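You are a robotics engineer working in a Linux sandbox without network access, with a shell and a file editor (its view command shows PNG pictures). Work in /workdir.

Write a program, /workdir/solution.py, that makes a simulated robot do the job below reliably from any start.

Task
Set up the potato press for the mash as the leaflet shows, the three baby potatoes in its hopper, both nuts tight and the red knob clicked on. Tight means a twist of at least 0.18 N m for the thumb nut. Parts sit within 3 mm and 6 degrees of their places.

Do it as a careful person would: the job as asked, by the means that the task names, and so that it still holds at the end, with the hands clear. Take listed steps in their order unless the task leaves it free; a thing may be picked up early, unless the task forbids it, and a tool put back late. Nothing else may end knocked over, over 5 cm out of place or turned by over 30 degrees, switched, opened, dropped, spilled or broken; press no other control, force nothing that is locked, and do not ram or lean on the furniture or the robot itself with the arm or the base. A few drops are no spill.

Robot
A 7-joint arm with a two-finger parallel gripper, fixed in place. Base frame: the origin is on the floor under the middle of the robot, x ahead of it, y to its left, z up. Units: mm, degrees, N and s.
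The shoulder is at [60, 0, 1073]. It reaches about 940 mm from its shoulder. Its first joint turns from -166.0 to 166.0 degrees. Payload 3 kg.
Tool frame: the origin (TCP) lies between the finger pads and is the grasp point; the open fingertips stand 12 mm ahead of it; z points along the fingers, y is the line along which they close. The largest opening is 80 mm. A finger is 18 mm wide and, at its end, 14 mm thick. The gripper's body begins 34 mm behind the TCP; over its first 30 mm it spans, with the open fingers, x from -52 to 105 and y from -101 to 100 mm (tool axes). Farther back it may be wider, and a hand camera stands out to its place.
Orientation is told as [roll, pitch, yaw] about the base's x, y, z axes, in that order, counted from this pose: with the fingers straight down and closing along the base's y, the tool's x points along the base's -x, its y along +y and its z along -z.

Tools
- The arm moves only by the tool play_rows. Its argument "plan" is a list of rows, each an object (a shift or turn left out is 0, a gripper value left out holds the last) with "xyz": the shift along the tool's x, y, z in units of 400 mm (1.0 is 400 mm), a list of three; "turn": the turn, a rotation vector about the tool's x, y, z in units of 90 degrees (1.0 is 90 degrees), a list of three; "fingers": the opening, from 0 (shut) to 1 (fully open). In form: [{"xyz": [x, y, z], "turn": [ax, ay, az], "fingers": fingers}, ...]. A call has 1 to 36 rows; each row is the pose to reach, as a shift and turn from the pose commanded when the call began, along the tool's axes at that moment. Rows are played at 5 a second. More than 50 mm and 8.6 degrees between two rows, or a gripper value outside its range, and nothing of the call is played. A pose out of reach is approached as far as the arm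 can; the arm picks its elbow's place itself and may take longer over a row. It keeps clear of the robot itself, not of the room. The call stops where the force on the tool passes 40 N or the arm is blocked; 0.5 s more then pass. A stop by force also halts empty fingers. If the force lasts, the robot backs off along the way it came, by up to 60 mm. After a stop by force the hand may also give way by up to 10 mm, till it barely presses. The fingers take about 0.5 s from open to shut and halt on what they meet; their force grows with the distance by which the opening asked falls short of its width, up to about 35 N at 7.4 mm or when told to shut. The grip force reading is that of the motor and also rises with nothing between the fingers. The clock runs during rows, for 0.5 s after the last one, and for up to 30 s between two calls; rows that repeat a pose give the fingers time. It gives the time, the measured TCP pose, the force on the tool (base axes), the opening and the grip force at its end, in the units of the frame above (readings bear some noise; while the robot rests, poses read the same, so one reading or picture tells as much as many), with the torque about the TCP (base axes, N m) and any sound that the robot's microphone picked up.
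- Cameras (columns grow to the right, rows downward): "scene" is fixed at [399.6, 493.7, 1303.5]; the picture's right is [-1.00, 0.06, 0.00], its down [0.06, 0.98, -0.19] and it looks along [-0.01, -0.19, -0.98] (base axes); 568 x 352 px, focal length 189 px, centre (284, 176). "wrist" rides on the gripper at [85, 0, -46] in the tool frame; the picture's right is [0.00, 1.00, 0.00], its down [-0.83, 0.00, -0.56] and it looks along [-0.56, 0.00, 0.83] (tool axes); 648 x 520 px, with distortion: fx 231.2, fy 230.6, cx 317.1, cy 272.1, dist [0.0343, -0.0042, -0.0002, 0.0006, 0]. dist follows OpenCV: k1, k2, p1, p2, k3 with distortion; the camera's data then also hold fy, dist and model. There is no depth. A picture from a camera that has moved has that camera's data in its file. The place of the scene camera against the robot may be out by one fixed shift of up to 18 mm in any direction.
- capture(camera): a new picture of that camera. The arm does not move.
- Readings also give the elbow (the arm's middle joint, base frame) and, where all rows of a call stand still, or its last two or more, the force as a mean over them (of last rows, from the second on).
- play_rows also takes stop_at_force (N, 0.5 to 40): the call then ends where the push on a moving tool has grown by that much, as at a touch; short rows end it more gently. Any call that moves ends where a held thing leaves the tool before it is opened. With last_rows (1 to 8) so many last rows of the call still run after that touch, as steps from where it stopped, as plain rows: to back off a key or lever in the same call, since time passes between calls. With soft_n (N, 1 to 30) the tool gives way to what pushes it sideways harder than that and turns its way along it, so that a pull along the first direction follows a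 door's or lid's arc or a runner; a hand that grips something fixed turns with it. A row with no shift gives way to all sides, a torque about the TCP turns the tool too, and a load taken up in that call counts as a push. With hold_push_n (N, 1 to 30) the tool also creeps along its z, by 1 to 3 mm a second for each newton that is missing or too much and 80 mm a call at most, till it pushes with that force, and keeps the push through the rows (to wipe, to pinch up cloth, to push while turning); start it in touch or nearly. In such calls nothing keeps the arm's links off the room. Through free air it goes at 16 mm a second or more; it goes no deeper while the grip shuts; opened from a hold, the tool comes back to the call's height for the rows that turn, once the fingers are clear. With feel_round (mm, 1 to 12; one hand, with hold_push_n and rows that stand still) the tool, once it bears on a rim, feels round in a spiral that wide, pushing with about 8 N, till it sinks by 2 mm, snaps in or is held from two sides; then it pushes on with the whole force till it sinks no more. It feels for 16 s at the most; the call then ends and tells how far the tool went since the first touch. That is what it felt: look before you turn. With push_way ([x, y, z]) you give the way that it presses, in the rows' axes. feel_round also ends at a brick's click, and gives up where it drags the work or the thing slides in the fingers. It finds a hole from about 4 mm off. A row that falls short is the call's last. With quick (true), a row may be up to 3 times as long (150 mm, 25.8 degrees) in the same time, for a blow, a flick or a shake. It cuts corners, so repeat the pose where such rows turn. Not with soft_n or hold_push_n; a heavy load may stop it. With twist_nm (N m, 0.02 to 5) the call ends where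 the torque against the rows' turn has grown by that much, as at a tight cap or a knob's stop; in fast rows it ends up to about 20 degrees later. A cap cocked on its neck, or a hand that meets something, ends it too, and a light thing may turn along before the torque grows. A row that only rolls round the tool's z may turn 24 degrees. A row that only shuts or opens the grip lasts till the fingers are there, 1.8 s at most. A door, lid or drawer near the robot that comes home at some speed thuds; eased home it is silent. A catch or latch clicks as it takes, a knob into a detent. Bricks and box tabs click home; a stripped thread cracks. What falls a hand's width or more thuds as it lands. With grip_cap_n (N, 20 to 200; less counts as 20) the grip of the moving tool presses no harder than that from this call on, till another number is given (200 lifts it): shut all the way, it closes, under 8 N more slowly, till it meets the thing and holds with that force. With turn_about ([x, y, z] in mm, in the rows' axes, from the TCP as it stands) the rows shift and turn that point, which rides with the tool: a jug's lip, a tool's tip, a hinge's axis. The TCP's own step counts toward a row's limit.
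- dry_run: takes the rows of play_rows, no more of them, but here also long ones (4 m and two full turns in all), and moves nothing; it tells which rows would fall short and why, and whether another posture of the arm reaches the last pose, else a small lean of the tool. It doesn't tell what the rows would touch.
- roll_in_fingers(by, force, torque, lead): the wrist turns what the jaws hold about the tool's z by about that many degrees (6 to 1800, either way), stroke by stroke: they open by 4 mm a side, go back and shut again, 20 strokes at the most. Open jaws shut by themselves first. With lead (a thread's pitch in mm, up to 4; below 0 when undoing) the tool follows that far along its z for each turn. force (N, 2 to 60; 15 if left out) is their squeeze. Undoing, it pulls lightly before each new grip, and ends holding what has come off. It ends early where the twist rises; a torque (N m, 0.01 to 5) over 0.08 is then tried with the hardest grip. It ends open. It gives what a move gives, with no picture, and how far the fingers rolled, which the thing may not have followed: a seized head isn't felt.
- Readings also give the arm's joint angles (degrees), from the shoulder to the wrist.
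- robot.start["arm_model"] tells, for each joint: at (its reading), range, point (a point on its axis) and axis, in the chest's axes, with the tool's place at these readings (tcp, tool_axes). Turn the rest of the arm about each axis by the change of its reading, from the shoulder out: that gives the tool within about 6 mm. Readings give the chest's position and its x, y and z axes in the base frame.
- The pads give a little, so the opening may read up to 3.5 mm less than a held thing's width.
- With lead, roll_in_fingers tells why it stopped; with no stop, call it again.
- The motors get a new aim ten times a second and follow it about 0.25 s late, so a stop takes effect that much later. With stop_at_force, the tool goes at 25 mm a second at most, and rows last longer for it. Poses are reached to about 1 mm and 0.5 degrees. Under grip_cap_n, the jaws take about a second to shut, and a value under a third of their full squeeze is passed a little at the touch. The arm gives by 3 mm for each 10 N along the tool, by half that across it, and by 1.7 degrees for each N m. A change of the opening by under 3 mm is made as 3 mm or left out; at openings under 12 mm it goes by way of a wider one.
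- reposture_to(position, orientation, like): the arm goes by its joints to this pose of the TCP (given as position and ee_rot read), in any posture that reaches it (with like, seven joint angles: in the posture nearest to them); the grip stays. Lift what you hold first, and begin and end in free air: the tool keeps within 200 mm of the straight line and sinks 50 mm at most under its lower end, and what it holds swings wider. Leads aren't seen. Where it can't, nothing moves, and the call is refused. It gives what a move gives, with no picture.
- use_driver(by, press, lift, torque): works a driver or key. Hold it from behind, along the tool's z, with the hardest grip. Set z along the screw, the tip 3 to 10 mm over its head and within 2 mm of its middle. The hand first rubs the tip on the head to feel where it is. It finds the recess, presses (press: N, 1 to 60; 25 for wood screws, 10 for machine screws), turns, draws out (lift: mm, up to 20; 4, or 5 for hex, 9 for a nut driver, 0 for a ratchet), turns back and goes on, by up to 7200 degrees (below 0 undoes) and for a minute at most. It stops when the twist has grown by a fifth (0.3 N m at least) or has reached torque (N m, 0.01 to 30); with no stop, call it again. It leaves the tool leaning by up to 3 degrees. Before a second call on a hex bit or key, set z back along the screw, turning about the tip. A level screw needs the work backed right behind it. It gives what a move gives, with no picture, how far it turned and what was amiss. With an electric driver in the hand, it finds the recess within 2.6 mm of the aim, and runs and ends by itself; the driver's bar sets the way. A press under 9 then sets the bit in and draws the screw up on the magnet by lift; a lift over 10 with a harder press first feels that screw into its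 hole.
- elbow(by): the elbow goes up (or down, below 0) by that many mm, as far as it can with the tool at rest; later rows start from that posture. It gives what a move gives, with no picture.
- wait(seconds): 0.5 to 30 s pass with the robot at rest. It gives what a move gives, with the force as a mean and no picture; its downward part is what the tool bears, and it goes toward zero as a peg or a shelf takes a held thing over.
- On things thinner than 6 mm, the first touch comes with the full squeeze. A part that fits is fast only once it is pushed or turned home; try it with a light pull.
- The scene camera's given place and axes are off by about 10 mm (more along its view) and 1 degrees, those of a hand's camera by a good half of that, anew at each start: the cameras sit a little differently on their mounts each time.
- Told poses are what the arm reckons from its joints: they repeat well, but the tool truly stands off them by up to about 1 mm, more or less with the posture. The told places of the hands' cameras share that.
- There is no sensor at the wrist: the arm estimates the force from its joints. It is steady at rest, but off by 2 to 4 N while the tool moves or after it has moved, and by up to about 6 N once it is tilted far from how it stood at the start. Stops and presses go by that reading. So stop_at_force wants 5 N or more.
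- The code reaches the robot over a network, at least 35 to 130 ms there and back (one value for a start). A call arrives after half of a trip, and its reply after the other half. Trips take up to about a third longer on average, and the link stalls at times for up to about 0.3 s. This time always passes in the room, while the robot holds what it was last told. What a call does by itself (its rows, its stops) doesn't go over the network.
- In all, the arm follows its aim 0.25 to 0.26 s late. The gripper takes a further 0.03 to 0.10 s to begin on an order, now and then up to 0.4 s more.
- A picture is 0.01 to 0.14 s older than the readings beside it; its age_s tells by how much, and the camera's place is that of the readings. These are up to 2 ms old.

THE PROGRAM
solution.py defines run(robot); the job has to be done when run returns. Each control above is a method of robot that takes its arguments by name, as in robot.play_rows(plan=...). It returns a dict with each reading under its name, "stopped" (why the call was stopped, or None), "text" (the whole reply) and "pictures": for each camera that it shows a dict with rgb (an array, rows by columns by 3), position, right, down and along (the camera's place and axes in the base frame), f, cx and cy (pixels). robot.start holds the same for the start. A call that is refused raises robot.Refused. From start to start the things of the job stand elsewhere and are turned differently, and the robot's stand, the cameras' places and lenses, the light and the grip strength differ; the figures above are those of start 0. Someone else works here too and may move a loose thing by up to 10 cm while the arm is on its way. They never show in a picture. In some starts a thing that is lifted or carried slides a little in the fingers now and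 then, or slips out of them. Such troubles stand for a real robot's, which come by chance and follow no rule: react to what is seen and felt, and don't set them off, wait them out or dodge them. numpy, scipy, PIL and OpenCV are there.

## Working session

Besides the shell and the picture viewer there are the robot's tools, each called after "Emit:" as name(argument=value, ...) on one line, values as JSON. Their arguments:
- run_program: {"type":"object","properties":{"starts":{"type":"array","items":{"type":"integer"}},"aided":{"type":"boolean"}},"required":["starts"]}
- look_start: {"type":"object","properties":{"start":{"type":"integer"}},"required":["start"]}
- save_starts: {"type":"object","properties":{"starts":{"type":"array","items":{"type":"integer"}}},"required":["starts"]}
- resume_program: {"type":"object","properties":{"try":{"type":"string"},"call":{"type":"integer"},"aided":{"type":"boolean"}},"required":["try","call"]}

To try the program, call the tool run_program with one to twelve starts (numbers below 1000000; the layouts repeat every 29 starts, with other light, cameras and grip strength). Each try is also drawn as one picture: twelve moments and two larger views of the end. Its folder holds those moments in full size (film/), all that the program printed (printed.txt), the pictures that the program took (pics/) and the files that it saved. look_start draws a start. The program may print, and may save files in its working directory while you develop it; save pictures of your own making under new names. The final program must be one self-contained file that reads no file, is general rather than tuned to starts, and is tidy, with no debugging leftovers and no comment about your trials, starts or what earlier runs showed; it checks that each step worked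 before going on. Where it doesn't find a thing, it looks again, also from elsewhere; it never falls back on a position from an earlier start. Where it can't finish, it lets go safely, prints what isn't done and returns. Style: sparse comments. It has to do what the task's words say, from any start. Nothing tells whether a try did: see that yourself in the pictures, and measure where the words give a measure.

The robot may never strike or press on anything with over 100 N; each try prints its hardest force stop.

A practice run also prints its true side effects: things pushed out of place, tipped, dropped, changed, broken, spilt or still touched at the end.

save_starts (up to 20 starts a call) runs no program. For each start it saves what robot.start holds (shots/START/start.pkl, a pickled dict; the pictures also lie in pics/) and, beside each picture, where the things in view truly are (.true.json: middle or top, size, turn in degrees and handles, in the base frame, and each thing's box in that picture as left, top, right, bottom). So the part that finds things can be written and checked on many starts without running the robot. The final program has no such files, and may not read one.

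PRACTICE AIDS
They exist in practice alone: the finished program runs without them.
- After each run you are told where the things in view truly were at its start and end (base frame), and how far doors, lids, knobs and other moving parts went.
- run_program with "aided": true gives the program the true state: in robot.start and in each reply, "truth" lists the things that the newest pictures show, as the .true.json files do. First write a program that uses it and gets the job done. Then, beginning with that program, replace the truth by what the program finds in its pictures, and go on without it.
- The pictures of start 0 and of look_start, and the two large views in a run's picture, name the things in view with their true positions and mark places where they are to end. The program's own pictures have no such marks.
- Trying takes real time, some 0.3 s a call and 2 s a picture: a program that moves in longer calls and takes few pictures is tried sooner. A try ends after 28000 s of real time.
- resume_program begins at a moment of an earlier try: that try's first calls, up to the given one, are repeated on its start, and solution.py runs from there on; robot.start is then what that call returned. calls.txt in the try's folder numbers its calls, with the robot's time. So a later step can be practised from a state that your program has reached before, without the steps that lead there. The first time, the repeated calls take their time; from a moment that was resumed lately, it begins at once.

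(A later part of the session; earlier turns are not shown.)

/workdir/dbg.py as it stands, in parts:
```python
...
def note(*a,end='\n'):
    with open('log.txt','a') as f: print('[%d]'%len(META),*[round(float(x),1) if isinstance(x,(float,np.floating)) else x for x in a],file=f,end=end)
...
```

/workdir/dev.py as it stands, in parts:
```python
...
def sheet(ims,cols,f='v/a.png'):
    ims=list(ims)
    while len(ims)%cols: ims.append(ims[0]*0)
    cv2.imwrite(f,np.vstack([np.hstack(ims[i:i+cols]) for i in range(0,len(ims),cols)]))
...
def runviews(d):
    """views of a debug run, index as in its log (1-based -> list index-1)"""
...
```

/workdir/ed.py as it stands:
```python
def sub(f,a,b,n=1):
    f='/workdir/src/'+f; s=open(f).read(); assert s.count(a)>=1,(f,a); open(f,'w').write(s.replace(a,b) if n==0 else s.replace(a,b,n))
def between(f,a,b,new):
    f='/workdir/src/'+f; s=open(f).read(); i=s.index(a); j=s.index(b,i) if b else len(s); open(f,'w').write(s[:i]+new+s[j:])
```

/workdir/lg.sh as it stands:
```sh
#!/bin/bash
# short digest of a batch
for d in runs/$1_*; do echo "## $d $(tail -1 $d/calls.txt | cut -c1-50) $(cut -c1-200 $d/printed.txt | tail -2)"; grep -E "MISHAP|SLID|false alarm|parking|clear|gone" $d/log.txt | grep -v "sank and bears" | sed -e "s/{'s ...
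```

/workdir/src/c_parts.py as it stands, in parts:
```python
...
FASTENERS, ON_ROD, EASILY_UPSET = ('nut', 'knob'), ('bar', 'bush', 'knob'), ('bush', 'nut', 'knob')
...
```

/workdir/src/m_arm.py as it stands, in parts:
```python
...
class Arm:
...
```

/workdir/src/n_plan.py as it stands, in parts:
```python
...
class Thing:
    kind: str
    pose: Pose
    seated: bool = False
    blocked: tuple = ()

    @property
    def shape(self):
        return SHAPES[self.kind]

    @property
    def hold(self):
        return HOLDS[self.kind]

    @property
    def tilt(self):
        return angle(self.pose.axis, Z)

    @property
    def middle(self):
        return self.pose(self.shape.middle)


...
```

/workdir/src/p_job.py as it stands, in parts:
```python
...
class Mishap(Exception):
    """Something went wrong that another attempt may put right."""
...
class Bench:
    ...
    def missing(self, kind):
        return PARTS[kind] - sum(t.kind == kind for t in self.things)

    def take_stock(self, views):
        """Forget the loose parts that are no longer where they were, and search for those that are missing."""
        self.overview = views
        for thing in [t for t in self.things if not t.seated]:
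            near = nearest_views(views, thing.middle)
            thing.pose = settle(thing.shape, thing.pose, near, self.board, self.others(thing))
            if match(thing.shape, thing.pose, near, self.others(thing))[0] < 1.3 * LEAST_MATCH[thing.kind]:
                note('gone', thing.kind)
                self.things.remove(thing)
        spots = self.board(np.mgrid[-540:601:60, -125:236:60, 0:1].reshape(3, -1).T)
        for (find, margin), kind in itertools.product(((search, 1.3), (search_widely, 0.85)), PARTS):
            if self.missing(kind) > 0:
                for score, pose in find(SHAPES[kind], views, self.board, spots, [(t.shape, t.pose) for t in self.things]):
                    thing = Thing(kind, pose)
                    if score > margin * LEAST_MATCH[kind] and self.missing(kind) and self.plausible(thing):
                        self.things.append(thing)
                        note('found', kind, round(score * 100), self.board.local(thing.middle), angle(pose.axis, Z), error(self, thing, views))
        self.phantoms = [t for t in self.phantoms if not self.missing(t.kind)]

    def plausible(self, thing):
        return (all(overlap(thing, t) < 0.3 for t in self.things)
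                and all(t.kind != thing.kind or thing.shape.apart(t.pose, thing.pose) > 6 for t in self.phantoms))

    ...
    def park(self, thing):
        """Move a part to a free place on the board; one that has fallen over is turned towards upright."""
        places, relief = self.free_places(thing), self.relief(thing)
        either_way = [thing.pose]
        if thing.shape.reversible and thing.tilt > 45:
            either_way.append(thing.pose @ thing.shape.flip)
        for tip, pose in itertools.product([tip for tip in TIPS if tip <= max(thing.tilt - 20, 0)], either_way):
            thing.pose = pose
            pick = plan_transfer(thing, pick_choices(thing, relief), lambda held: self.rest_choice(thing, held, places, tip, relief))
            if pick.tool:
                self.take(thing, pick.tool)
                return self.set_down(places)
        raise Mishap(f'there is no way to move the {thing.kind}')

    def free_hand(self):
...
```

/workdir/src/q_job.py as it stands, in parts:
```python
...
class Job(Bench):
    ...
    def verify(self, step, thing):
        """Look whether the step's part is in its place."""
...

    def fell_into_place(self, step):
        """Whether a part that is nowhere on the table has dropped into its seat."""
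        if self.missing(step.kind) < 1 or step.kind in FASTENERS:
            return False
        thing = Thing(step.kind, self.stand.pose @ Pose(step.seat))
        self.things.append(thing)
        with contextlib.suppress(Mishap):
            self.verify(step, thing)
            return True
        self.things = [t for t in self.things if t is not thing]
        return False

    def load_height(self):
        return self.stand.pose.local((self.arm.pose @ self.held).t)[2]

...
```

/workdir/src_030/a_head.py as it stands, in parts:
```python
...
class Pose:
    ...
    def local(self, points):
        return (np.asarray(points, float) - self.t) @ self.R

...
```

```bash
cd /workdir; ./lg.sh 035 120 10; grep -v -E "elbow|found [^s]" runs/035_start159/log.txt | sed -e "s/{'stopped': .*//" -e 's/  */ /g' | cut -c1-190 | head -75
```

```text
## runs/035_start121 519 1082.4 s play_rows 
[79] parking nut [340. -60. -0.] 0.0 lean 20.0
[90] in hand 65 [90] 80 [90] 83 [90] SLID [90] [ 1.3 -0.5 -0.5] [0. 3. 0.] 41.0 [90] ERR [-2. 1.4 -0. ] t0
## runs/035_start135 503 1056.8 s play_rows 
## runs/035_start139 480 1048.8 s play_rows 
[16] in hand 18 [16] 59 [16] SLID [16] 62 [16] [2.9 1. 0.9] [-2.6 0.3 3. ] 4.1 [16] ERR [0.4 0.1 0.3] t3
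## runs/035_start151 517 1059.6 s play_rows 
[16] in hand 34 [16] 54 [16] SLID [16] 51 [16] [ 1.5 -0.5 1.2] [-1. -0.3 1.9] 4.1 [16] ERR [ 0.4 -0.3 1.2] t2
[69] in hand 45 [69] 54 [69] 59 [69] SLID [69] [-2. 0. 2.6] [ 0.6 -1. 0. ] 28.2 [69] ERR [ 1.1 -0.4 0.1] t0
[80] parking nut [280. -60. -0.] 0.0 lean 5.2
## runs/035_start152 513 1038.5 s play_rows 
[69] in hand 40 [69] 71 [69] SLID [69] 71 [69] [-0.6 -0. 3.2] [ 0.3 -1.2 -0. ] 28.1 [69] ERR [-0.1 -0.2 0. ] t0
[80] parking nut [340. -60. -0.] 0.0 lean 9.9
## runs/035_start153 479 1091.2 s play_rows 
## runs/035_start154 479 1018.0 s play_rows 
## runs/035_start155 497 1069.5 s play_rows 
## runs/035_start156 508 1077.0 s play_rows 
[80] parking nut [300. -60. 0.] 0.0 lean 20.1
## runs/035_start157 511 1089.3 s play_rows 
[80] parking nut [340. -0. -0.] 0.0 lean 19.9
## runs/035_start158 474 1013.2 s play_rows 
[16] in hand 52 [16] 67 [16] SLID [16] 65 [16] [-0.9 -0.2 0.8] [-0.9 -0. -0.9] 3.8 [16] ERR [0.3 0.2 0.4] t1
## runs/035_start159 271 697.5 s play_rows Stopped, as the spacer could not be fitted. Not done: spacer, cradle, hopper, disc, potato, potato, potato, plunger, bar, bush, nut, nut, knob
[22] MISHAP the spacer has slipped out at [ 75.7 -0. 235.1] 
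[27] gone spacer
[34] MISHAP there is no way to move the spacer at [ -0.1 -60.4 258.2] 
[39] gone spacer
[40] MISHAP there is no way to move the spacer at [ 0. -61.5 258.1] 
[45] gone spacer
[49] MISHAP the spacer is not to be seen at [ 0.8 -60.8 258.4] 
[56] MISHAP the spacer is not there at [-461.3 -148.7 75.5] 
[62] MISHAP there is no way to move the spacer at [ 0.2 -60.8 258.9] 
[67] gone spacer
[1] stand 0.6 [425.8 422.9 792. ] 45.2
[12] stand [422.2 423.3 792.6] 45.0 63.6 [ -4.1 -41.8 464.5] ERR [ 0.8 -0.3 -0.8] t0
[13] follow 56 [ 0. -0. -0.] 0.0 ERR [ 0.8 -0.3 -0.8] t0
[13] found spacer 67 [ 95. 109.9 28. ] 0.0 ERR [ 0.9 0.2 -0.6] t0
[13] found spacer 65 [ 101. -111.8 27.8] 0.0 ERR [ 0.5 -0.9 -0.4] t0
[13] ===== bowl t 49.1
[13] pick [-381.5 64.2 23.5] lean 10.0 cost 0.1
[14] relook 72 [ 0.5 -0.3 -0.2] ERR [-0.4 0.8 -0.9] t0
[14] closed 3.1 44.2 [ 0.5 0.1 -0.5]
[15] gripped 51 ERR [-0.4 0.6 -0.8] t0
[16] in hand 55 [16] 56 [16] 55 [16] [0.2 0.3 0.6] [-0.3 0.1 0.1] 3.1 [16] ERR [-0.2 -1.1 0.4] t0
[16] down 0.4 
[17] in hand 53 [17] 53 [17] 53 [17] [-0.2 0.1 0.2] [-0.1 -0.1 -0.1] 3.1 [17] ERR [ 0.1 -0.6 0.5] t0
[18] seat 58 [-1.1 -0.1 -0.3] 0.2 true [-1.1 1.3 -0.9] t0
[19] follow 37 [ 0. -0. -0.] -1.5 ERR [ 0.8 -0.3 -0.8] t0
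[19] ===== spacer t 112.6
[20] follow 35 [-0. -0.1 -0. ] -1.4 ERR [ 0.9 -0.3 -0.8] t0
[20] pick [ 101. -111.8 27.8] lean 0.0 cost 2.2
[21] relook 65 [-0.3 -0.8 0.2] ERR [ 0.8 -0.1 -0.6] t0
[21] closed 21.0 44.2 [-0.1 -0.5 -0.5]
[22] gripped 64 ERR [ 0.8 0.3 -0.6] t0
[22] MISHAP the spacer has slipped out at [ 75.7 -0. 235.1] 
[27] gone spacer
[27] found spacer 32 [-110.9 149.8 7.9] 87.3 ERR [ 118.3 -173.7 19.5] t0
[27] ===== spacer t 149.5
[28] follow 34 [-0.2 0.4 -0. ] -2.3 ERR [ 0.6 -0.7 -0.8] t0
[28] pick [ 94.8 110. 27.9] lean 0.0 cost 2.2
[29] relook 75 [-0.2 -0.6 0. ] ERR [ 1.2 0.6 -0.6] t0
[29] closed 20.4 44.2 [-0.5 0.6 -0.4]
[30] gripped 54 ERR [ 1.4 -0.9 -0.6] t1
[31] in hand 45 [31] 51 [31] 54 [31] [ 0.3 -0.1 0.2] [ 0.3 0.3 -0. ] 20.4 [31] ERR [-0. -2. 0.6] t1
[31] down 0.2 
[32] in hand 41 [32] 50 [32] 40 [32] [0. 0.2 0.1] [-0.2 -0.1 -0. ] 20.4 [32] ERR [-0.1 -2.1 0.1] t1
[33] seat 53 [ 0.2 -0.9 -0. ] 0.0 true [ 1.2 -0.6 -0.4] t0
[33] ===== spacer t 208.1
[34] follow 35 [ 0. 0.2 -0. ] -1.4 ERR [ 0.6 -0.4 -0.8] t0
[34] MISHAP there is no way to move the spacer at [ -0.1 -60.4 258.2] 
[39] gone spacer
[39] found spacer 35 [-111.2 150.4 7.3] 89.9 ERR [ 27.1 -239.3 34.1] t0
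[39] ===== spacer t 231.6
[40] follow 34 [ 0.1 0.2 -0. ] -1.2 ERR [ 0.6 -0.4 -0.8] t0
[40] MISHAP there is no way to move the spacer at [ 0. -61.5 258.1] 
[45] gone spacer
[45] ===== spacer t 289.1
[46] seat 0 [-0.2 0.7 0. ] 0.1 true [153. 0.3 -0.4] t0
[47] seat 2 [-0.1 0.6 0. ] 0.1 true [153. 0.3 -0.4] t0
[48] seat 0 [-0.2 0.5 0. ] 0.1 true [153. 0.3 -0.4] t0
[48] seat at best 7 [10.2 5.7 20.3] 11.7
[49] follow 33 [ 0.1 0.1 -0. ] -2.0 ERR [ 0.7 -0.3 -0.8] t0
[49] MISHAP the spacer is not to be seen at [ 0.8 -60.8 258.4] 
[54] found spacer 31 [-471.8 -128.8 3.9] 92.4 ERR [ 479.5 -296.9 37.5] t0
[54] ===== spacer t 355.3
[55] follow 36 [ 0. -0.1 -0. ] -1.5 ERR [ 0.8 -0.2 -0.8] t0
[56] relook 0 [ 0.3 -0.4 0.6] ERR [ 479.2 -296.5 36.9] t0
[56] MISHAP the spacer is not there at [-461.3 -148.7 75.5] 
[61] found spacer 34 [-112.4 152.6 5.4] 86.6 ERR [ 26.4 -241.7 36. ] t0
[61] ===== spacer t 422.8
[62] follow 37 [ 0.1 -0. -0. ] -2.2 ERR [ 0.7 -0.2 -0.8] t0
[62] MISHAP there is no way to move the spacer at [ 0.2 -60.8 258.9] 
[67] gone spacer
[67] ===== spacer t 479.3
[68] seat 0 [ 0. -0.4 -0. ] 0.1 true [153. 0.7 -0.4] t0
[69] seat 1 [ 0.2 -0.6 -0. ] 0.0 true [153. 0.7 -0.4] t0
[70] seat 0 [-0.1 -0.8 -0.1] 0.1 true [153. 0.7 -0.4] t0
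[70] seat at best 7 [ 9.6 4.4 23.5] 18.3
[71] follow 34 [ 0.2 -0. -0. ] -1.9 ERR [ 0.7 -0.2 -0.8] t0
[71] MISHAP the spacer is not to be seen at [ 0.3 -60.7 257.8] 
[76] found spacer 32 [-472.6 -129.1 3.6] 92.3 ERR [ 480.2 -297.3 37.8] t0
[76] ===== spacer t 543.8
[77] follow 37 [ 0.2 0. -0. ] -0.8 ERR [ 0.6 -0.2 -0.8] t0
[78] relook 0 [ 0.1 -0. 0.1] ERR [ 480.1 -297.2 37.7] t0
[78] MISHAP the spacer is not there at [-461.3 -149.6 75.7] 
[83] found spacer 37 [-112.2 153.3 4.4] 86.7 ERR [ 25.7 -242.1 36.9] t0
[83] ===== spacer t 607.7
[84] follow 36 [ 0. 0.1 -0. ] -1.0 ERR [ 0.7 -0.4 -0.8] t0
```

View /workdir/runs/035_start159/film.png

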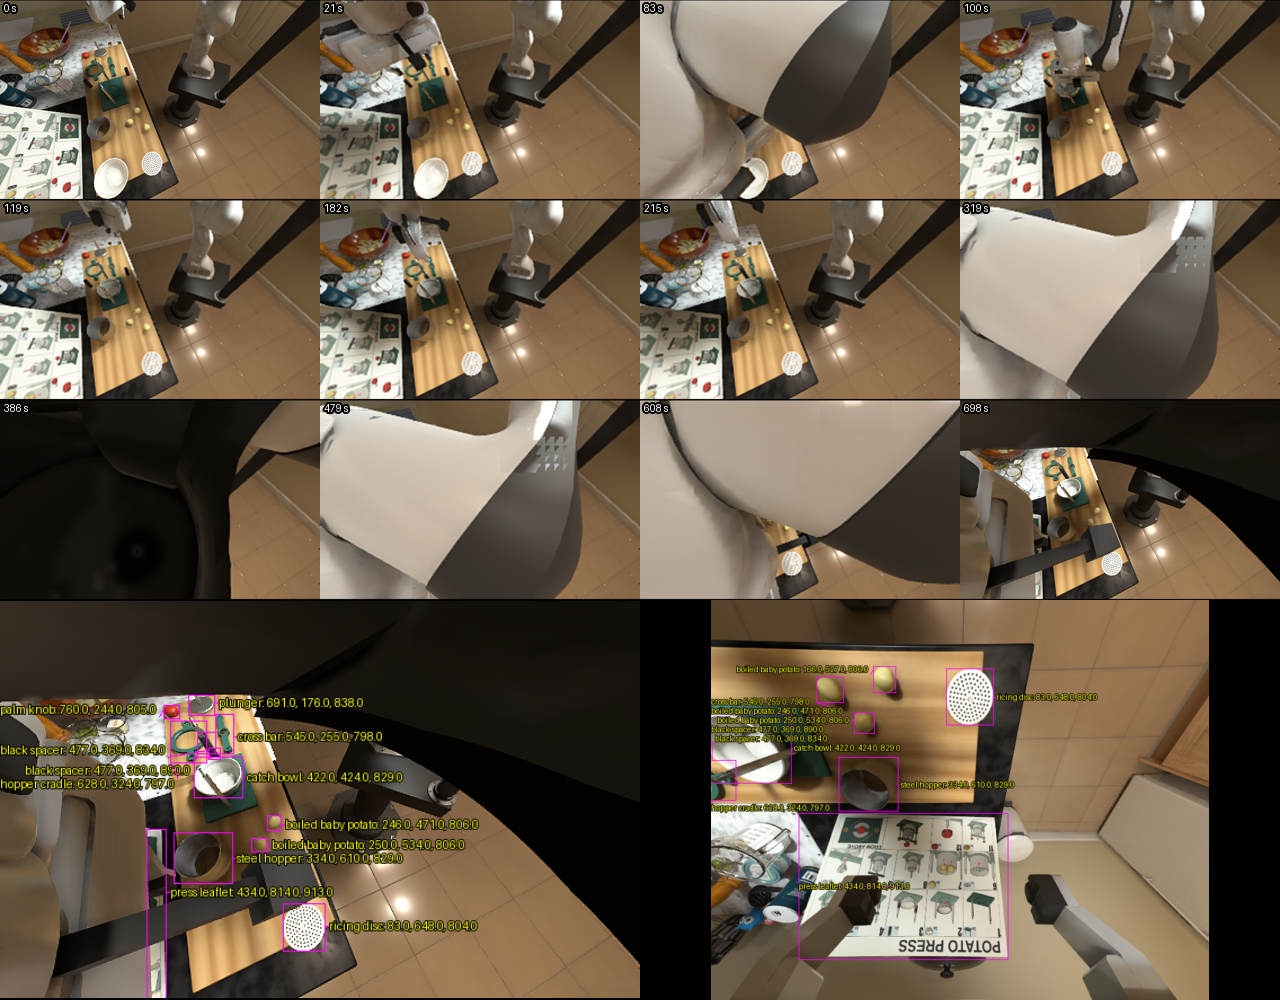

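```bash
cd /workdir && grep -v -E "play_rows$|capture$" runs/035_start159/calls.txt | head; tail -12 runs/035_start159/log.txt | cut -c1-220; ls runs/035_start159; grep -h "follow" runs/035_*/log.txt | awk '{print $3}' | sort -n | head -20 | tr '\n' ' '; grep -h "\] plunger" runs/035_*/log.txt | awk '{print $3"/"$4}' | sort -n | head -30 | tr '\n' ' '; grep -h "pick" runs/035_*/log.txt | awk '{print $NF}' | sort -n | tail -30 | tr '\n' ' '
```

```text
40 95.4 s reposture_to
108 222.3 s reposture_to
118 264.2 s reposture_to
127 279.8 s reposture_to
138 321.9 s reposture_to
155 348.3 s reposture_to
163 387.9 s reposture_to
176 413.4 s reposture_to
186 455.4 s reposture_to
195 470.0 s reposture_to
[76] ===== spacer t 543.8
[77] follow 37 [ 0.2  0.  -0. ] -0.8 ERR [ 0.6 -0.2 -0.8] t0
[78] relook 0 [ 0.1 -0.   0.1] ERR [ 480.1 -297.2   37.7] t0
[78] MISHAP the spacer is not there at [-461.3 -149.6   75.7] {'stopped': None, 'mean force': [2.17, -1.26, -0.08], 'moment': [0.24, 0.18, 0.34], 'opening': 38.2, 'grip_force': 0.0, 'stops so far': '1, the hardest at 40 
[79] elbow [12.6, 8.7, -0.5, 105.9, 0.3, 65.4, -33.2]
[83] found spacer 37 [-112.2  153.3    4.4] 86.7 ERR [  25.7 -242.1   36.9] t0
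[83] ===== spacer t 607.7
[83] elbow [82.3, 18.5, 2.3, 92.6, -0.7, 69.2, 39.5]
[84] follow 36 [ 0.   0.1 -0. ] -1.0 ERR [ 0.7 -0.4 -0.8] t0
[84] MISHAP there is no way to move the spacer at [  0.1 -63.  256.5] {'stopped': None, 'mean force': [0.93, -0.01, -0.8], 'moment': [0.03, 0.06, 0.11], 'opening': 80.0, 'grip_force': 0.0, 'stops so far': '1, the hardest
[85] elbow [13.7, 16.0, 0.4, 100.9, -0.3, 62.7, -30.5]
[89] gone spacer
calls.txt
film
film.png
log.txt
meta.pkl
pics
printed.txt
solution.py
33 34 34 34 35 35 35 36 36 36 36 37 37 37 37 37 37 37 37 37 47/40 48/40 50/8 52/8 52/8 53/8 53/8 54/8 54/8 55/8 55/8 56/8 56/8 57/8 57/8 57/8 57/8 57/8 57/8 57/8 58/8 58/8 59/8 59/8 59/8 60/8 60/8 61/8 61/8 61/8 1.1 1.1 1.1 1.1 1.1 1.2 2.2 2.2 2.2 2.2 2.2 2.2 2.2 2.2 2.2 2.2 2.2 2.2 2.2 2.2 2.2 2.2 2.2 2.2 2.2 2.2 2.2 2.2 2.2 2.2 
```

```bash
cd /workdir && grep -n "MISHAP" runs/035_start159/log.txt | grep -o -E "^[0-9]+:\[[0-9]+\]|'stops so far.*" | paste -s | cut -c1-700; sed -n '36,75p' runs/035_start159/calls.txt | tr '\n' ';'; grep -A14 -E "^\[19\] =====" runs/035_start159/log.txt | cut -c1-400 | grep -E "MISHAP|elbow"; cat > t33.py <<'E'
from dev import *
V=runviews('runs/035_start159')
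ims=[]
for i in (22,25,30,31,32,33):
    v=V[i]; ims.append(cv2.resize(v.rgb[...,::-1],(486,390)))
    print(i,V.meta[i-1]['time'],v.board.local(v.tool.t),V.meta[i-1]['joints'])
sheet(ims,3)
E
python t33.py
```

```text
36:[22]	'stops so far': '1, the hardest at 40 N'}	51:[34]	'stops so far': '1, the hardest at 40 N'}	58:[40]	'stops so far': '1, the hardest at 40 N'}	68:[49]	'stops so far': '1, the hardest at 40 N'}	75:[56]	'stops so far': '1, the hardest at 40 N'}	81:[62]	'stops so far': '1, the hardest at 40 N'}	91:[71]	'stops so far': '1, the hardest at 40 N'}	96:[78]	'stops so far': '1, the hardest at 40 N'}	102:[84]	'stops so far': '1, the hardest at 40 N'}
36 89.6 s capture;37 91.4 s play_rows;38 93.1 s play_rows;39 93.9 s play_rows;40 95.4 s reposture_to;41 98.0 s play_rows;42 100.2 s play_rows;43 100.2 s capture;44 102.0 s play_rows;45 104.0 s play_rows;46 104.1 s capture;47 105.7 s play_rows;48 107.4 s play_rows;49 107.5 s capture;50 109.2 s play_rows;51 112.6 s play_rows;52 112.7 s capture;53 114.0 s play_rows;54 114.1 s capture;55 119.5 s play_rows;56 121.4 s play_rows;57 121.5 s capture;58 122.4 s play_rows;59 124.4 s play_rows;60 125.2 s play_rows;61 125.3 s capture;62 127.2 s play_rows;63 128.8 s play_rows;64 131.0 s play_rows;65 132.9 s play_rows;66 133.9 s play_rows;67 136.3 s play_rows;68 138.8 s play_rows;69 139.9 s play_rows;70 140.0 s capture;71 142.3 s play_rows;72 142.4 s capture;73 144.7 s play_rows;74 144.8 s capture;75 147.1 s play_rows;[22] MISHAP the spacer has slipped out at [ 75.7  -0.  235.1] {'stopped': None, 'mean force': [3.19, 0.79, 2.47], 'moment': [-0.03, 0.29, 0.34], 'opening': 21.0, 'grip_force': 0.6, 'stops so far': '1, the hardest at 40 N'}
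22 None [ 101.63 -112.21   48.48] [52.2, 10.1, -13.6, 147.5, 6.4, 22.8, -46.9]
25 None [  0.22 -50.29 260.48] [55.9, -5.8, -6.0, 128.1, -0.6, 57.7, 5.4]
30 None [ 94.31 109.61  48.39] [48.9, 38.0, -9.3, 99.3, 9.0, 43.7, -34.9]
31 None [ 77.78   1.13 235.58] [50.5, 4.3, -9.4, 119.9, 1.5, 55.9, -24.5]
32 None [ 77.29   0.5  148.28] [53.6, 11.7, -12.5, 124.5, 4.8, 44.5, -26.5]
33 None [ 78.14   0.07 208.58] [53.3, 6.3, -12.3, 121.7, 2.7, 52.5, -25.1]
```

```bash
cd /workdir && cat >> dbg.py <<'E'
_read=Arm.read; _STOPS=[None]
def read(self,reply):
    r=_read(self,reply)
    if reply.get('stops so far')!=_STOPS[0] and reply.get('stops so far'):
        _STOPS[0]=reply.get('stops so far'); note('FORCE STOP',reply['time_s'],reply['position'],reply['ee_rot'],reply['joint angles'],reply['wrist_force'],reply['stopped'],reply['stops so far'])
    return r
Arm.read=read
E
python - <<'E'
from ed import *
sub('n_plan.py',"    seated: bool = False\n","    seated: bool = False\n    doubtful: bool = False\n")
sub('p_job.py',"""                    thing = Thing(kind, pose)
""","""                    thing = Thing(kind, pose, doubtful=find is search_widely)
""")
between('q_job.py',"    def fell_into_place","    def load_height",'''    def fell_into_place(self, step):
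        """Whether a part that is not plainly to be seen on the table has dropped into its seat."""
        doubtful = [t for t in self.things if t.kind == step.kind and t.doubtful and not t.seated]
        if not (doubtful or self.missing(step.kind)) or step.kind in FASTENERS:
            return False
        before, thing = self.things, Thing(step.kind, self.stand.pose @ Pose(step.seat))
        self.things = [t for t in before if t not in doubtful] + [thing]
        with contextlib.suppress(Mishap):
            self.verify(step, thing)
            return True
        self.things = before
        return False

''')
sub('p_job.py',"""        raise Mishap(f'there is no way to move the {thing.kind}')
""","""        if thing.doubtful:
            self.disbelieve(thing)
        raise Mishap(f'there is no way to move the {thing.kind}')
""")
sub('p_job.py',"""            self.things.remove(thing)
            self.phantoms.append(thing)
            raise""","""            self.disbelieve(thing)
            raise""")
sub('p_job.py',"""    def plausible(self, thing):""","""    def disbelieve(self, thing):
        self.things.remove(thing)
        self.phantoms.append(thing)

    def plausible(self, thing):""")
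E
./mk.sh; grep -n "Thing(" src/*.py
```

```text
src/p_job.py:104:                self.stand = Thing('stand', self.board, True)
src/p_job.py:183:                    thing = Thing(kind, pose, doubtful=find is search_widely)
src/p_job.py:322:        return [Thing(step.kind, self.stand.pose @ Pose(step.seat), True) for step in steps]
src/q_job.py:131:        note('plunger', round(100 * score), reach, self.stand.pose.local(pose((0, 0, 92))), angle(pose.axis, Z), error(self, Thing('plunger', pose), views))
src/q_job.py:150:            note('potato in hopper', round(score * 100), self.stand.pose.local(pose(shape.middle)), error(self, Thing('potato', pose), [view]))
src/q_job.py:153:            self.things.append(Thing('potato', pose, True))
src/q_job.py:182:        before, thing = self.things, Thing(step.kind, self.stand.pose @ Pose(step.seat))
```

Emit:
run_program(starts=[159], aided=true)

```text
start 159: the program ran to its end; ended at 1205 s after 565 calls; force stops 0; side effects: none; picture: runs/036_start159/film.png
truly, at the start (base frame, mm): catch bowl middle [198.0, 739.0, 815.0], turned -45.0 degrees; black spacer middle [415.0, 272.0, 820.0], turned -9.0 degrees; black spacer middle [568.0, 434.0, 820.0], turned 118.0 degrees; hopper cradle middle [628.0, 324.0, 797.0], turned -45.0 degrees; steel hopper middle [334.0, 610.0, 829.0], turned -45.0 degrees; ricing disc middle [83.0, 648.0, 804.0], turned -175.0 degrees; boiled baby potato middle [166.0, 527.0, 806.0], turned -47.0 degrees; boiled baby potato middle [250.0, 534.0, 806.0], turned 23.0 degrees; boiled baby potato middle [246.0, 471.0, 806.0], turned 92.0 degrees; plunger middle [691.0, 176.0, 838.0], turned -45.0 degrees; cross bar middle [545.0, 255.0, 798.0], turned -45.0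 degrees; guide bush middle [756.0, 83.0, 790.0], turned 68.0 degrees; thumb nut middle [638.0, 21.0, 787.0], turned 24.0 degrees; thumb nut middle [701.0, 55.0, 787.0], turned -88.0 degrees; palm knob middle [760.0, 244.0, 805.0], turned -45.0 degrees; press stand middle [423.0, 423.0, 881.0], turned -45.0 degrees
truly, at the end (base frame, mm): catch bowl middle [423.0, 424.0, 829.0], turned -81.0 degrees; black spacer middle [476.0, 369.0, 834.0], turned -6.0 degrees; black spacer middle [369.0, 477.0, 834.0], turned 150.0 degrees; hopper cradle middle [422.0, 424.0, 867.0], turned 135.0 degrees; steel hopper middle [422.0, 424.0, 901.0], turned -50.0 degrees; plunger middle [422.0, 423.0, 956.0], turned -11.0 degrees; cross bar middle [422.0, 423.0, 955.0], turned -45.0 degrees; guide bush middle [422.0, 423.0, 960.0], turned -134.0 degrees; thumb nut middle [369.0, 477.0, 968.0], turned 29.0 degrees; thumb nut middle [476.0, 369.0, 968.0], turned -81.0 degrees; palm knob middle [422.0, 423.0, 1005.0], turned 9.0 degrees; press stand middle [422.0, 423.0, 881.0], turned -45.0 degrees; long pastry board middle [423.0, 423.0, 786.0], turned -45.0 degrees; measuring jug middle [692.0, 504.0, 833.0], turned -20.0 degrees
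```

```bash
cd /workdir && ./lg.sh 036 130 20; cat > x7.py <<'E'
def run(robot):
    print({k:v for k,v in robot.start.items() if k in ('time_s','position','ee_rot','stopped','stops so far','opening','grip_force','wrist_force','joint angles')})
    r=robot.wait(seconds=0.5); print(r.get('stops so far'), r['opening'], r['grip_force'])
E
cp x7.py solution.py
```

```text
## runs/036_start159 565 1205.4 s play_rows 
[34] MISHAP stopped in row 6: the held thing left the tool; the commanded pose is now the measured one at [198.4 29.9 64.9] 
[39] gone cradle
[54] in hand 24 [54] 60 [54] SLID [54] 61 [54] [1.6 0.2 2.6] [ 0.1 0.3 -0. ] 5.9 [54] ERR [ 0.4 -0.9 1.7] t0
[89] in hand 0 [89] 45 [89] SLID [89] 44 [89] [-0. -0.5 5.5] [ 0.2 0.8 -0. ] 25.0 [89] ERR [-0.4 -0.1 2.4] t0
[90] MISHAP the nut has shifted in the fingers at [-76.3 -0.8 210.5] 
[90] parking nut [-200. -20. 0.] 0.0 lean 0.8
[100] MISHAP stopped in row 5: the held thing left the tool; the commanded pose is now the measured one at [-199.6 -20.2 212.1] 
```

Emit:
resume_program(try="035_start159", call=60, aided=true)

```text
start 159: the program ran to its end; ended at 126 s after 1 calls; force stops 1, the hardest at 40 N; side effects: press spacer0 is still touched; picture: runs/037_start159/film.png
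truly, at the start (base frame, mm): catch bowl middle [198.0, 739.0, 815.0], turned -45.0 degrees; black spacer middle [415.0, 272.0, 820.0], turned -9.0 degrees; black spacer middle [568.0, 434.0, 820.0], turned 118.0 degrees; hopper cradle middle [628.0, 324.0, 797.0], turned -45.0 degrees; steel hopper middle [334.0, 610.0, 829.0], turned -45.0 degrees; ricing disc middle [83.0, 648.0, 804.0], turned -175.0 degrees; boiled baby potato middle [166.0, 527.0, 806.0], turned -47.0 degrees; boiled baby potato middle [250.0, 534.0, 806.0], turned 23.0 degrees; boiled baby potato middle [246.0, 471.0, 806.0], turned 92.0 degrees; plunger middle [691.0, 176.0, 838.0], turned -45.0 degrees; cross bar middle [545.0, 255.0, 798.0], turned -45.0 degrees; guide bush middle [756.0, 83.0, 790.0], turned 68.0 degrees; thumb nut middle [638.0, 21.0, 787.0], turned 24.0 degrees; thumb nut middle [701.0, 55.0, 787.0], turned -88.0 degrees; palm knob middle [760.0, 244.0, 805.0], turned -45.0 degrees; press stand middle [423.0, 423.0, 881.0], turned -45.0 degrees
truly, at the end (base frame, mm): catch bowl middle [422.0, 425.0, 829.0], turned -80.0 degrees; black spacer middle [415.0, 273.0, 820.0], turned -9.0 degrees; black spacer middle [568.0, 434.0, 820.0], turned 118.0 degrees; hopper cradle middle [628.0, 324.0, 797.0], turned -45.0 degrees; steel hopper middle [334.0, 610.0, 829.0], turned -45.0 degrees; ricing disc middle [83.0, 648.0, 804.0], turned -175.0 degrees; boiled baby potato middle [166.0, 527.0, 806.0], turned -47.0 degrees; boiled baby potato middle [250.0, 534.0, 806.0], turned 23.0 degrees; boiled baby potato middle [246.0, 471.0, 806.0], turned 92.0 degrees; plunger middle [691.0, 176.0, 838.0], turned -45.0 degrees; cross bar middle [545.0, 255.0, 798.0], turned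 -45.0 degrees; guide bush middle [756.0, 83.0, 790.0], turned 68.0 degrees; palm knob middle [760.0, 244.0, 805.0], turned -45.0 degrees; press stand middle [423.0, 423.0, 881.0], turned -45.0 degrees; long pastry board middle [423.0, 423.0, 786.0], turned -45.0 degrees; measuring jug middle [692.0, 504.0, 833.0], turned -20.0 degrees
{'stopped': 'stopped in row 1: the force on the tool passed its limit at 40 N (the readings are from after the stop); the commanded pose is now the measured one', 'time_s': 125.2, 'position': [414.9, 272.1, 841.1], 'ee_rot': [0.1, -0.1, 79.7], 'wrist_force': [1.9, -1.0, 0.5], 'opening': 21.0, 'grip_force': 44.2, 'joint angles': [52.2, 10.1, -13.6, 147.5, 6.4, 22.8, -46.9], 'stops so far': '1, the hardest at 40 N'}
1, the hardest at 40 N 21.0 0.8
```

```bash
cd /workdir && ls && wc -l src/*.py && cp -r src src_037 && cat mk.sh && cat dbg.py && cat src/a_head.py src/m_arm.py
```

```text
base.py
cal0.py
cam.py
colours.pkl
dbg.py
dev.py
e1.py
e2.py
e3.py
ed.py
kin.py
lg.sh
m1.py
m2.py
m3.py
m4.py
mk.sh
mont.py
pics
runs
shots
show.py
show.sh
solution.py
src
src_028
src_030
st0.py
st1.py
start0
t1.py
t10.py
t11.py
t12.py
t13.py
t14.py
t2.py
t20.py
t21.py
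t22.py
t23.py
t24.py
t25.py
t26.py
t27.py
t28.py
t29.py
t3.py
t30.py
t31.py
t32.py
t33.py
t4.py
t5.py
t6.py
t7.py
t8.py
t9.py
v
x.py
x1.py
x2.py
x3.py
x4.py
x5.py
x6.py
x7.py
   84 src/a_head.py
   99 src/b_shapes.py
   77 src/c_parts.py
  183 src/d_view.py
   36 src/e_calib.py
  137 src/f_find.py
  119 src/m_arm.py
  174 src/n_plan.py
  393 src/p_job.py
  308 src/q_job.py
 1610 total
#!/bin/bash
cat src/*.py dbg.py $1 > solution.py


import pickle, time
np.set_printoptions(suppress=True, precision=1, linewidth=200)
NAMES={'catch bowl':'bowl','black spacer':'spacer','hopper cradle':'cradle','steel hopper':'hopper','ricing disc':'disc','boiled baby potato':'potato','plunger':'plunger','cross bar':'bar','guide bush':'bush','thumb nut':'nut','palm knob':'knob','press stand':'stand'}
META=[]
def note(*a,end='\n'):
    with open('log.txt','a') as f: print('[%d]'%len(META),*[round(float(x),1) if isinstance(x,(float,np.floating)) else x for x in a],file=f,end=end)
def look(self):
    r=self.robot.capture(camera='wrist')
    v=View(r['pictures']['wrist'], self.arm.pose, self.arm.opening, self.mount, self.wood); v.truth=r.get('truth')
    P=lambda p: None if p is None else (p.t,p.R)
    META.append(dict(tool=P(self.arm.pose),opening=self.arm.opening,mount=P(self.mount),wood=self.wood,board=P(self.board),things=[(t.kind,P(t.pose),t.seated) for t in self.things],load=self.things.index(self.load) if self.load in self.things else None,held=P(self.held),seen_held=P(self.seen_held),truth=v.truth,time=r.get('time_s'),joints=self.arm.reply['joint angles']))
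    pickle.dump(META,open('meta.pkl','wb'))
    return v
Bench.look=look
def _true(thing,views):
    c=[t for v in views for t in getattr(v,'truth',None) or [] if NAMES.get(t['name'])==thing.kind]
    return min(c,key=lambda t:np.linalg.norm(t['centre']-thing.middle)) if c else None
def error(job,thing,views,R=np.eye(3)):
    t=_true(thing,views)
    return '' if t is None else 'ERR %s t%d'%((t['centre']-thing.middle)@R,t['tilt'])
def truly(job,thing,views,seat):
    t=_true(thing,views)
    return '' if t is None else '%s t%d'%(seat.local(t['centre'])-thing.shape.middle,t['tilt'])
def sounds(arm): return {k:v for k,v in arm.reply.items() if k not in ('text','time_s','position','ee_rot','wrist_force','joint angles','elbow','chest position','chest axes','pictures','truth',"joints allow a turn about the tool's z of")}
_read=Arm.read; _STOPS=[None]
def read(self,reply):
    r=_read(self,reply)
    if reply.get('stops so far')!=_STOPS[0] and reply.get('stops so far'):
        _STOPS[0]=reply.get('stops so far'); note('FORCE STOP',reply['time_s'],reply['position'],reply['ee_rot'],reply['joint angles'],reply['wrist_force'],reply['stopped'],reply['stops so far'])
    return r
Arm.read=read
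"""Assemble the potato press: find each part with the hand camera, fit it, and check that it sits."""
import contextlib
import copy
import functools
import itertools
from dataclasses import dataclass

import cv2
import numpy as np
from scipy import ndimage
from scipy.optimize import least_squares
from scipy.spatial import ConvexHull, cKDTree
from scipy.spatial.transform import Rotation

X, Y, Z = np.eye(3)
FINGERS_DOWN = np.diag([-1.0, 1.0, -1.0])


def unit(v):
    v = np.asarray(v, float)
    return v / np.maximum(np.linalg.norm(v, axis=-1, keepdims=True), 1e-9)


def dot(a, b):
    return (a * b).sum(-1)


def turn(axis, degrees):
    return Rotation.from_rotvec(unit(axis) * degrees, degrees=True).as_matrix()


def turn_vector(R):
    return Rotation.from_matrix(R).as_rotvec(degrees=True)


def angle(a, b):
    return np.degrees(np.arccos(np.clip(unit(a) @ unit(b), -1, 1)))


def swing(a, b):
    """The least rotation that takes direction a to direction b."""
    axis = np.cross(a, b)
    return turn(axis if np.linalg.norm(axis) > 1e-9 else X, angle(a, b))


def heading(v):
    return np.degrees(np.arctan2(v[1], v[0]))


def wrap(degrees):
    return (degrees + 180) % 360 - 180


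class Pose:
    def __init__(self, t=(0, 0, 0), R=np.eye(3)):
        self.t, self.R = np.array(t, float), np.array(R, float)

    def __call__(self, points):
        return np.asarray(points, float) @ self.R.T + self.t

    def __matmul__(self, other):
        return Pose(self(other.t), self.R @ other.R)

    def local(self, points):
        return (np.asarray(points, float) - self.t) @ self.R

    def inverse(self):
        return Pose(-self.t @ self.R, self.R.T)

    def shifted(self, by):
        return Pose(self.t + by, self.R)

    def turned(self, R, about):
        return Pose(about + R @ (self.t - about), R @ self.R)

    @property
    def axis(self):
        return self.R[:, 2]


def level(pose):
    return Pose(pose.t, swing(pose.axis, Z) @ pose.R)


# ---------------------------------------------------------------- the arm

ARM_SHOULDER = np.array([60.0, 0.0, 1073.0])
UPPER_ARM, FOREARM, FOREARM_KINK, WRIST_TO_TCP, WRIST_OFFSET = 327.0, 393.0, 12.1, 207.0, 88.0
TWIST_MIDDLE, TWIST_RANGE, LONGEST_STRETCH = 45.0, 148.0, 713.0


def pointing(yaw, tilt=0.0):
    """Fingers down with the camera looking towards yaw; a positive tilt leans them to the camera's side."""
    return turn(Z, yaw) @ turn(Y, tilt) @ FINGERS_DOWN


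class Postures:
    """How the arm stands, elbow up, at each of some tool poses."""

    def __init__(self, tools):
        self.t, self.R = np.array([p.t for p in tools]), np.array([p.R for p in tools])
        x, z = self.R[:, :, 0], self.R[:, :, 2]
        self.wrist = self.t - WRIST_TO_TCP * z
        for _ in range(4):
            self.stretch = np.linalg.norm(self.wrist - ARM_SHOULDER, axis=1)
            cosine = (self.stretch ** 2 + FOREARM ** 2 - UPPER_ARM ** 2) / (2 * self.stretch * FOREARM)
            droop = np.arccos(np.clip(cosine, -1, 1))[:, None] + np.radians(FOREARM_KINK)
            line = unit(self.wrist - ARM_SHOULDER)
            left = unit(np.cross(Z, line))
            self.forearm = line * np.cos(droop) - np.cross(line, left) * np.sin(droop)
            bend = np.cross(self.forearm, z)
            inward = unit(np.cross(bend + 0.6 * left, z))
            self.wrist = self.t - WRIST_TO_TCP * z + WRIST_OFFSET * inward
        self.stretch = np.linalg.norm(self.wrist - ARM_SHOULDER, axis=1)
        self.hinge = np.cross(z, inward)
        self.twist = wrap(np.degrees(np.arctan2(-dot(self.hinge, x), dot(inward, x))) - TWIST_MIDDLE)
        self.lean = np.degrees(np.arccos(np.clip(-z[:, 2], -1, 1)))
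        self.fine = ((self.stretch < LONGEST_STRETCH) & (self.stretch > 300) & (abs(self.twist) < TWIST_RANGE)
                     & (dot(bend, left) > -0.2) & (abs(self.hinge[:, 2]) < 0.6) & (self.lean < 68))
        self.strain = ((self.lean / 45) ** 2 + (self.twist / 300) ** 2 + (np.maximum(self.stretch - 680, 0) / 30) ** 2
                       + 2 * self.hinge[:, 2] ** 2)


def within_reach(tool):
    """The pose, drawn in towards the shoulder as far as needed."""
    for _ in range(3):
        excess = Postures([tool]).stretch[0] - LONGEST_STRETCH
        if excess > 0:
            tool = tool.shifted(unit((ARM_SHOULDER - tool.t) * [1, 1, 0]) * excess)
    return tool


def glide(start, goal, step, step_turn):
    """Poses from start to goal, eased at both ends, turning the way that the last joint allows."""
    def attitude(pose):
        lean = swing(-Z, pose.axis)
        twist = heading(-(lean.T @ pose.R)[:, 0]) - heading(pose.t - ARM_SHOULDER)
        return np.r_[pose.t, turn_vector(lean), wrap(twist - TWIST_MIDDLE) + TWIST_MIDDLE + heading(pose.t - ARM_SHOULDER)]

    a, b = attitude(start), attitude(goal)
    change = b - a
    count = int(np.ceil(max(np.linalg.norm(change[:3]) / step, np.linalg.norm(change[3:]) / step_turn, 1)))
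    shares = np.cumsum([0.5] + [1] * (count - 1) + [0.5]) / count if count > 1 else [1.0]
    rows = [a + change * s for s in shares]
    return [Pose(r[:3], turn(r[3:6], np.linalg.norm(r[3:6])) @ pointing(r[6])) for r in rows]


class Arm:
    def __init__(self, robot):
        self.robot, self.model = robot, robot.start['arm_model']
        self.read(robot.start)

    def read(self, reply):
        attitude = Rotation.from_euler('xyz', reply['ee_rot'], degrees=True).as_matrix()
        self.pose, self.opening, self.reply = Pose(reply['position'], attitude @ FINGERS_DOWN), reply['opening'], reply
        self.force = np.array(reply.get('mean force', reply['wrist_force']), float)
        return not reply['stopped'] and not any('out of reach' in key for key in reply)

    def row(self, pose):
        return {'xyz': (self.pose.local(pose.t) / 400).tolist(), 'turn': (turn_vector(self.pose.R.T @ pose.R) / 90).tolist()}

    def move(self, goal, opening=None, step=40.0, settle=2, **options):
        """Go straight to a pose; False if the arm was stopped or fell short."""
        path = glide(self.pose, goal, step, 7.5) + [goal] * settle
        fingers = {} if opening is None else {'fingers': float(np.clip(opening / 80, 0, 1))}
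        while path:
            near = itertools.takewhile(lambda p: np.linalg.norm(turn_vector(p.R @ self.pose.R.T)) < 170, path[:36])
            plan = [self.row(p) for p in near]
            plan[0].update(fingers)
            path, fingers = path[len(plan):], {}
            if not self.read(self.robot.play_rows(plan=plan, **options)):
                return False
        return True

    def tool_at(self, joints):
        pose = Pose(self.model['tcp'], np.transpose(self.model['tool_axes']))
        for axis, point, change in list(zip(self.model['axis'], self.model['point'], np.subtract(joints, self.model['at'])))[::-1]:
            pose = pose.turned(turn(axis, change), np.array(point))
        return pose

    @property
    def elbow_astray(self):
        left = unit(np.cross(Z, Postures([self.pose]).wrist[0] - ARM_SHOULDER))
        return abs((self.reply['elbow'] - ARM_SHOULDER) @ left) > 25

    def raise_elbow(self):
        """Swing the elbow back over the line from shoulder to wrist, where the clearances count on it."""
        now = np.array(self.reply['joint angles'])
        goal = self.tool_at(now)

        def misses(joints):
            tool = self.tool_at(joints)
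            return np.r_[tool.t - goal.t, 5 * turn_vector(tool.R @ goal.R.T), joints[2], 0.01 * (joints - now)]

        low, high = np.transpose(self.model['range'])
        like = least_squares(misses, np.clip(now, low + 1, high - 1), bounds=(low, high)).x
        with contextlib.suppress(self.robot.Refused):
            self.read(self.robot.reposture_to(position=self.reply['position'], orientation=self.reply['ee_rot'], like=like.tolist()))

    def fingers(self, opening, **options):
        return self.read(self.robot.play_rows(plan=[{'fingers': float(np.clip(opening / 80, 0, 1))}], **options))
```

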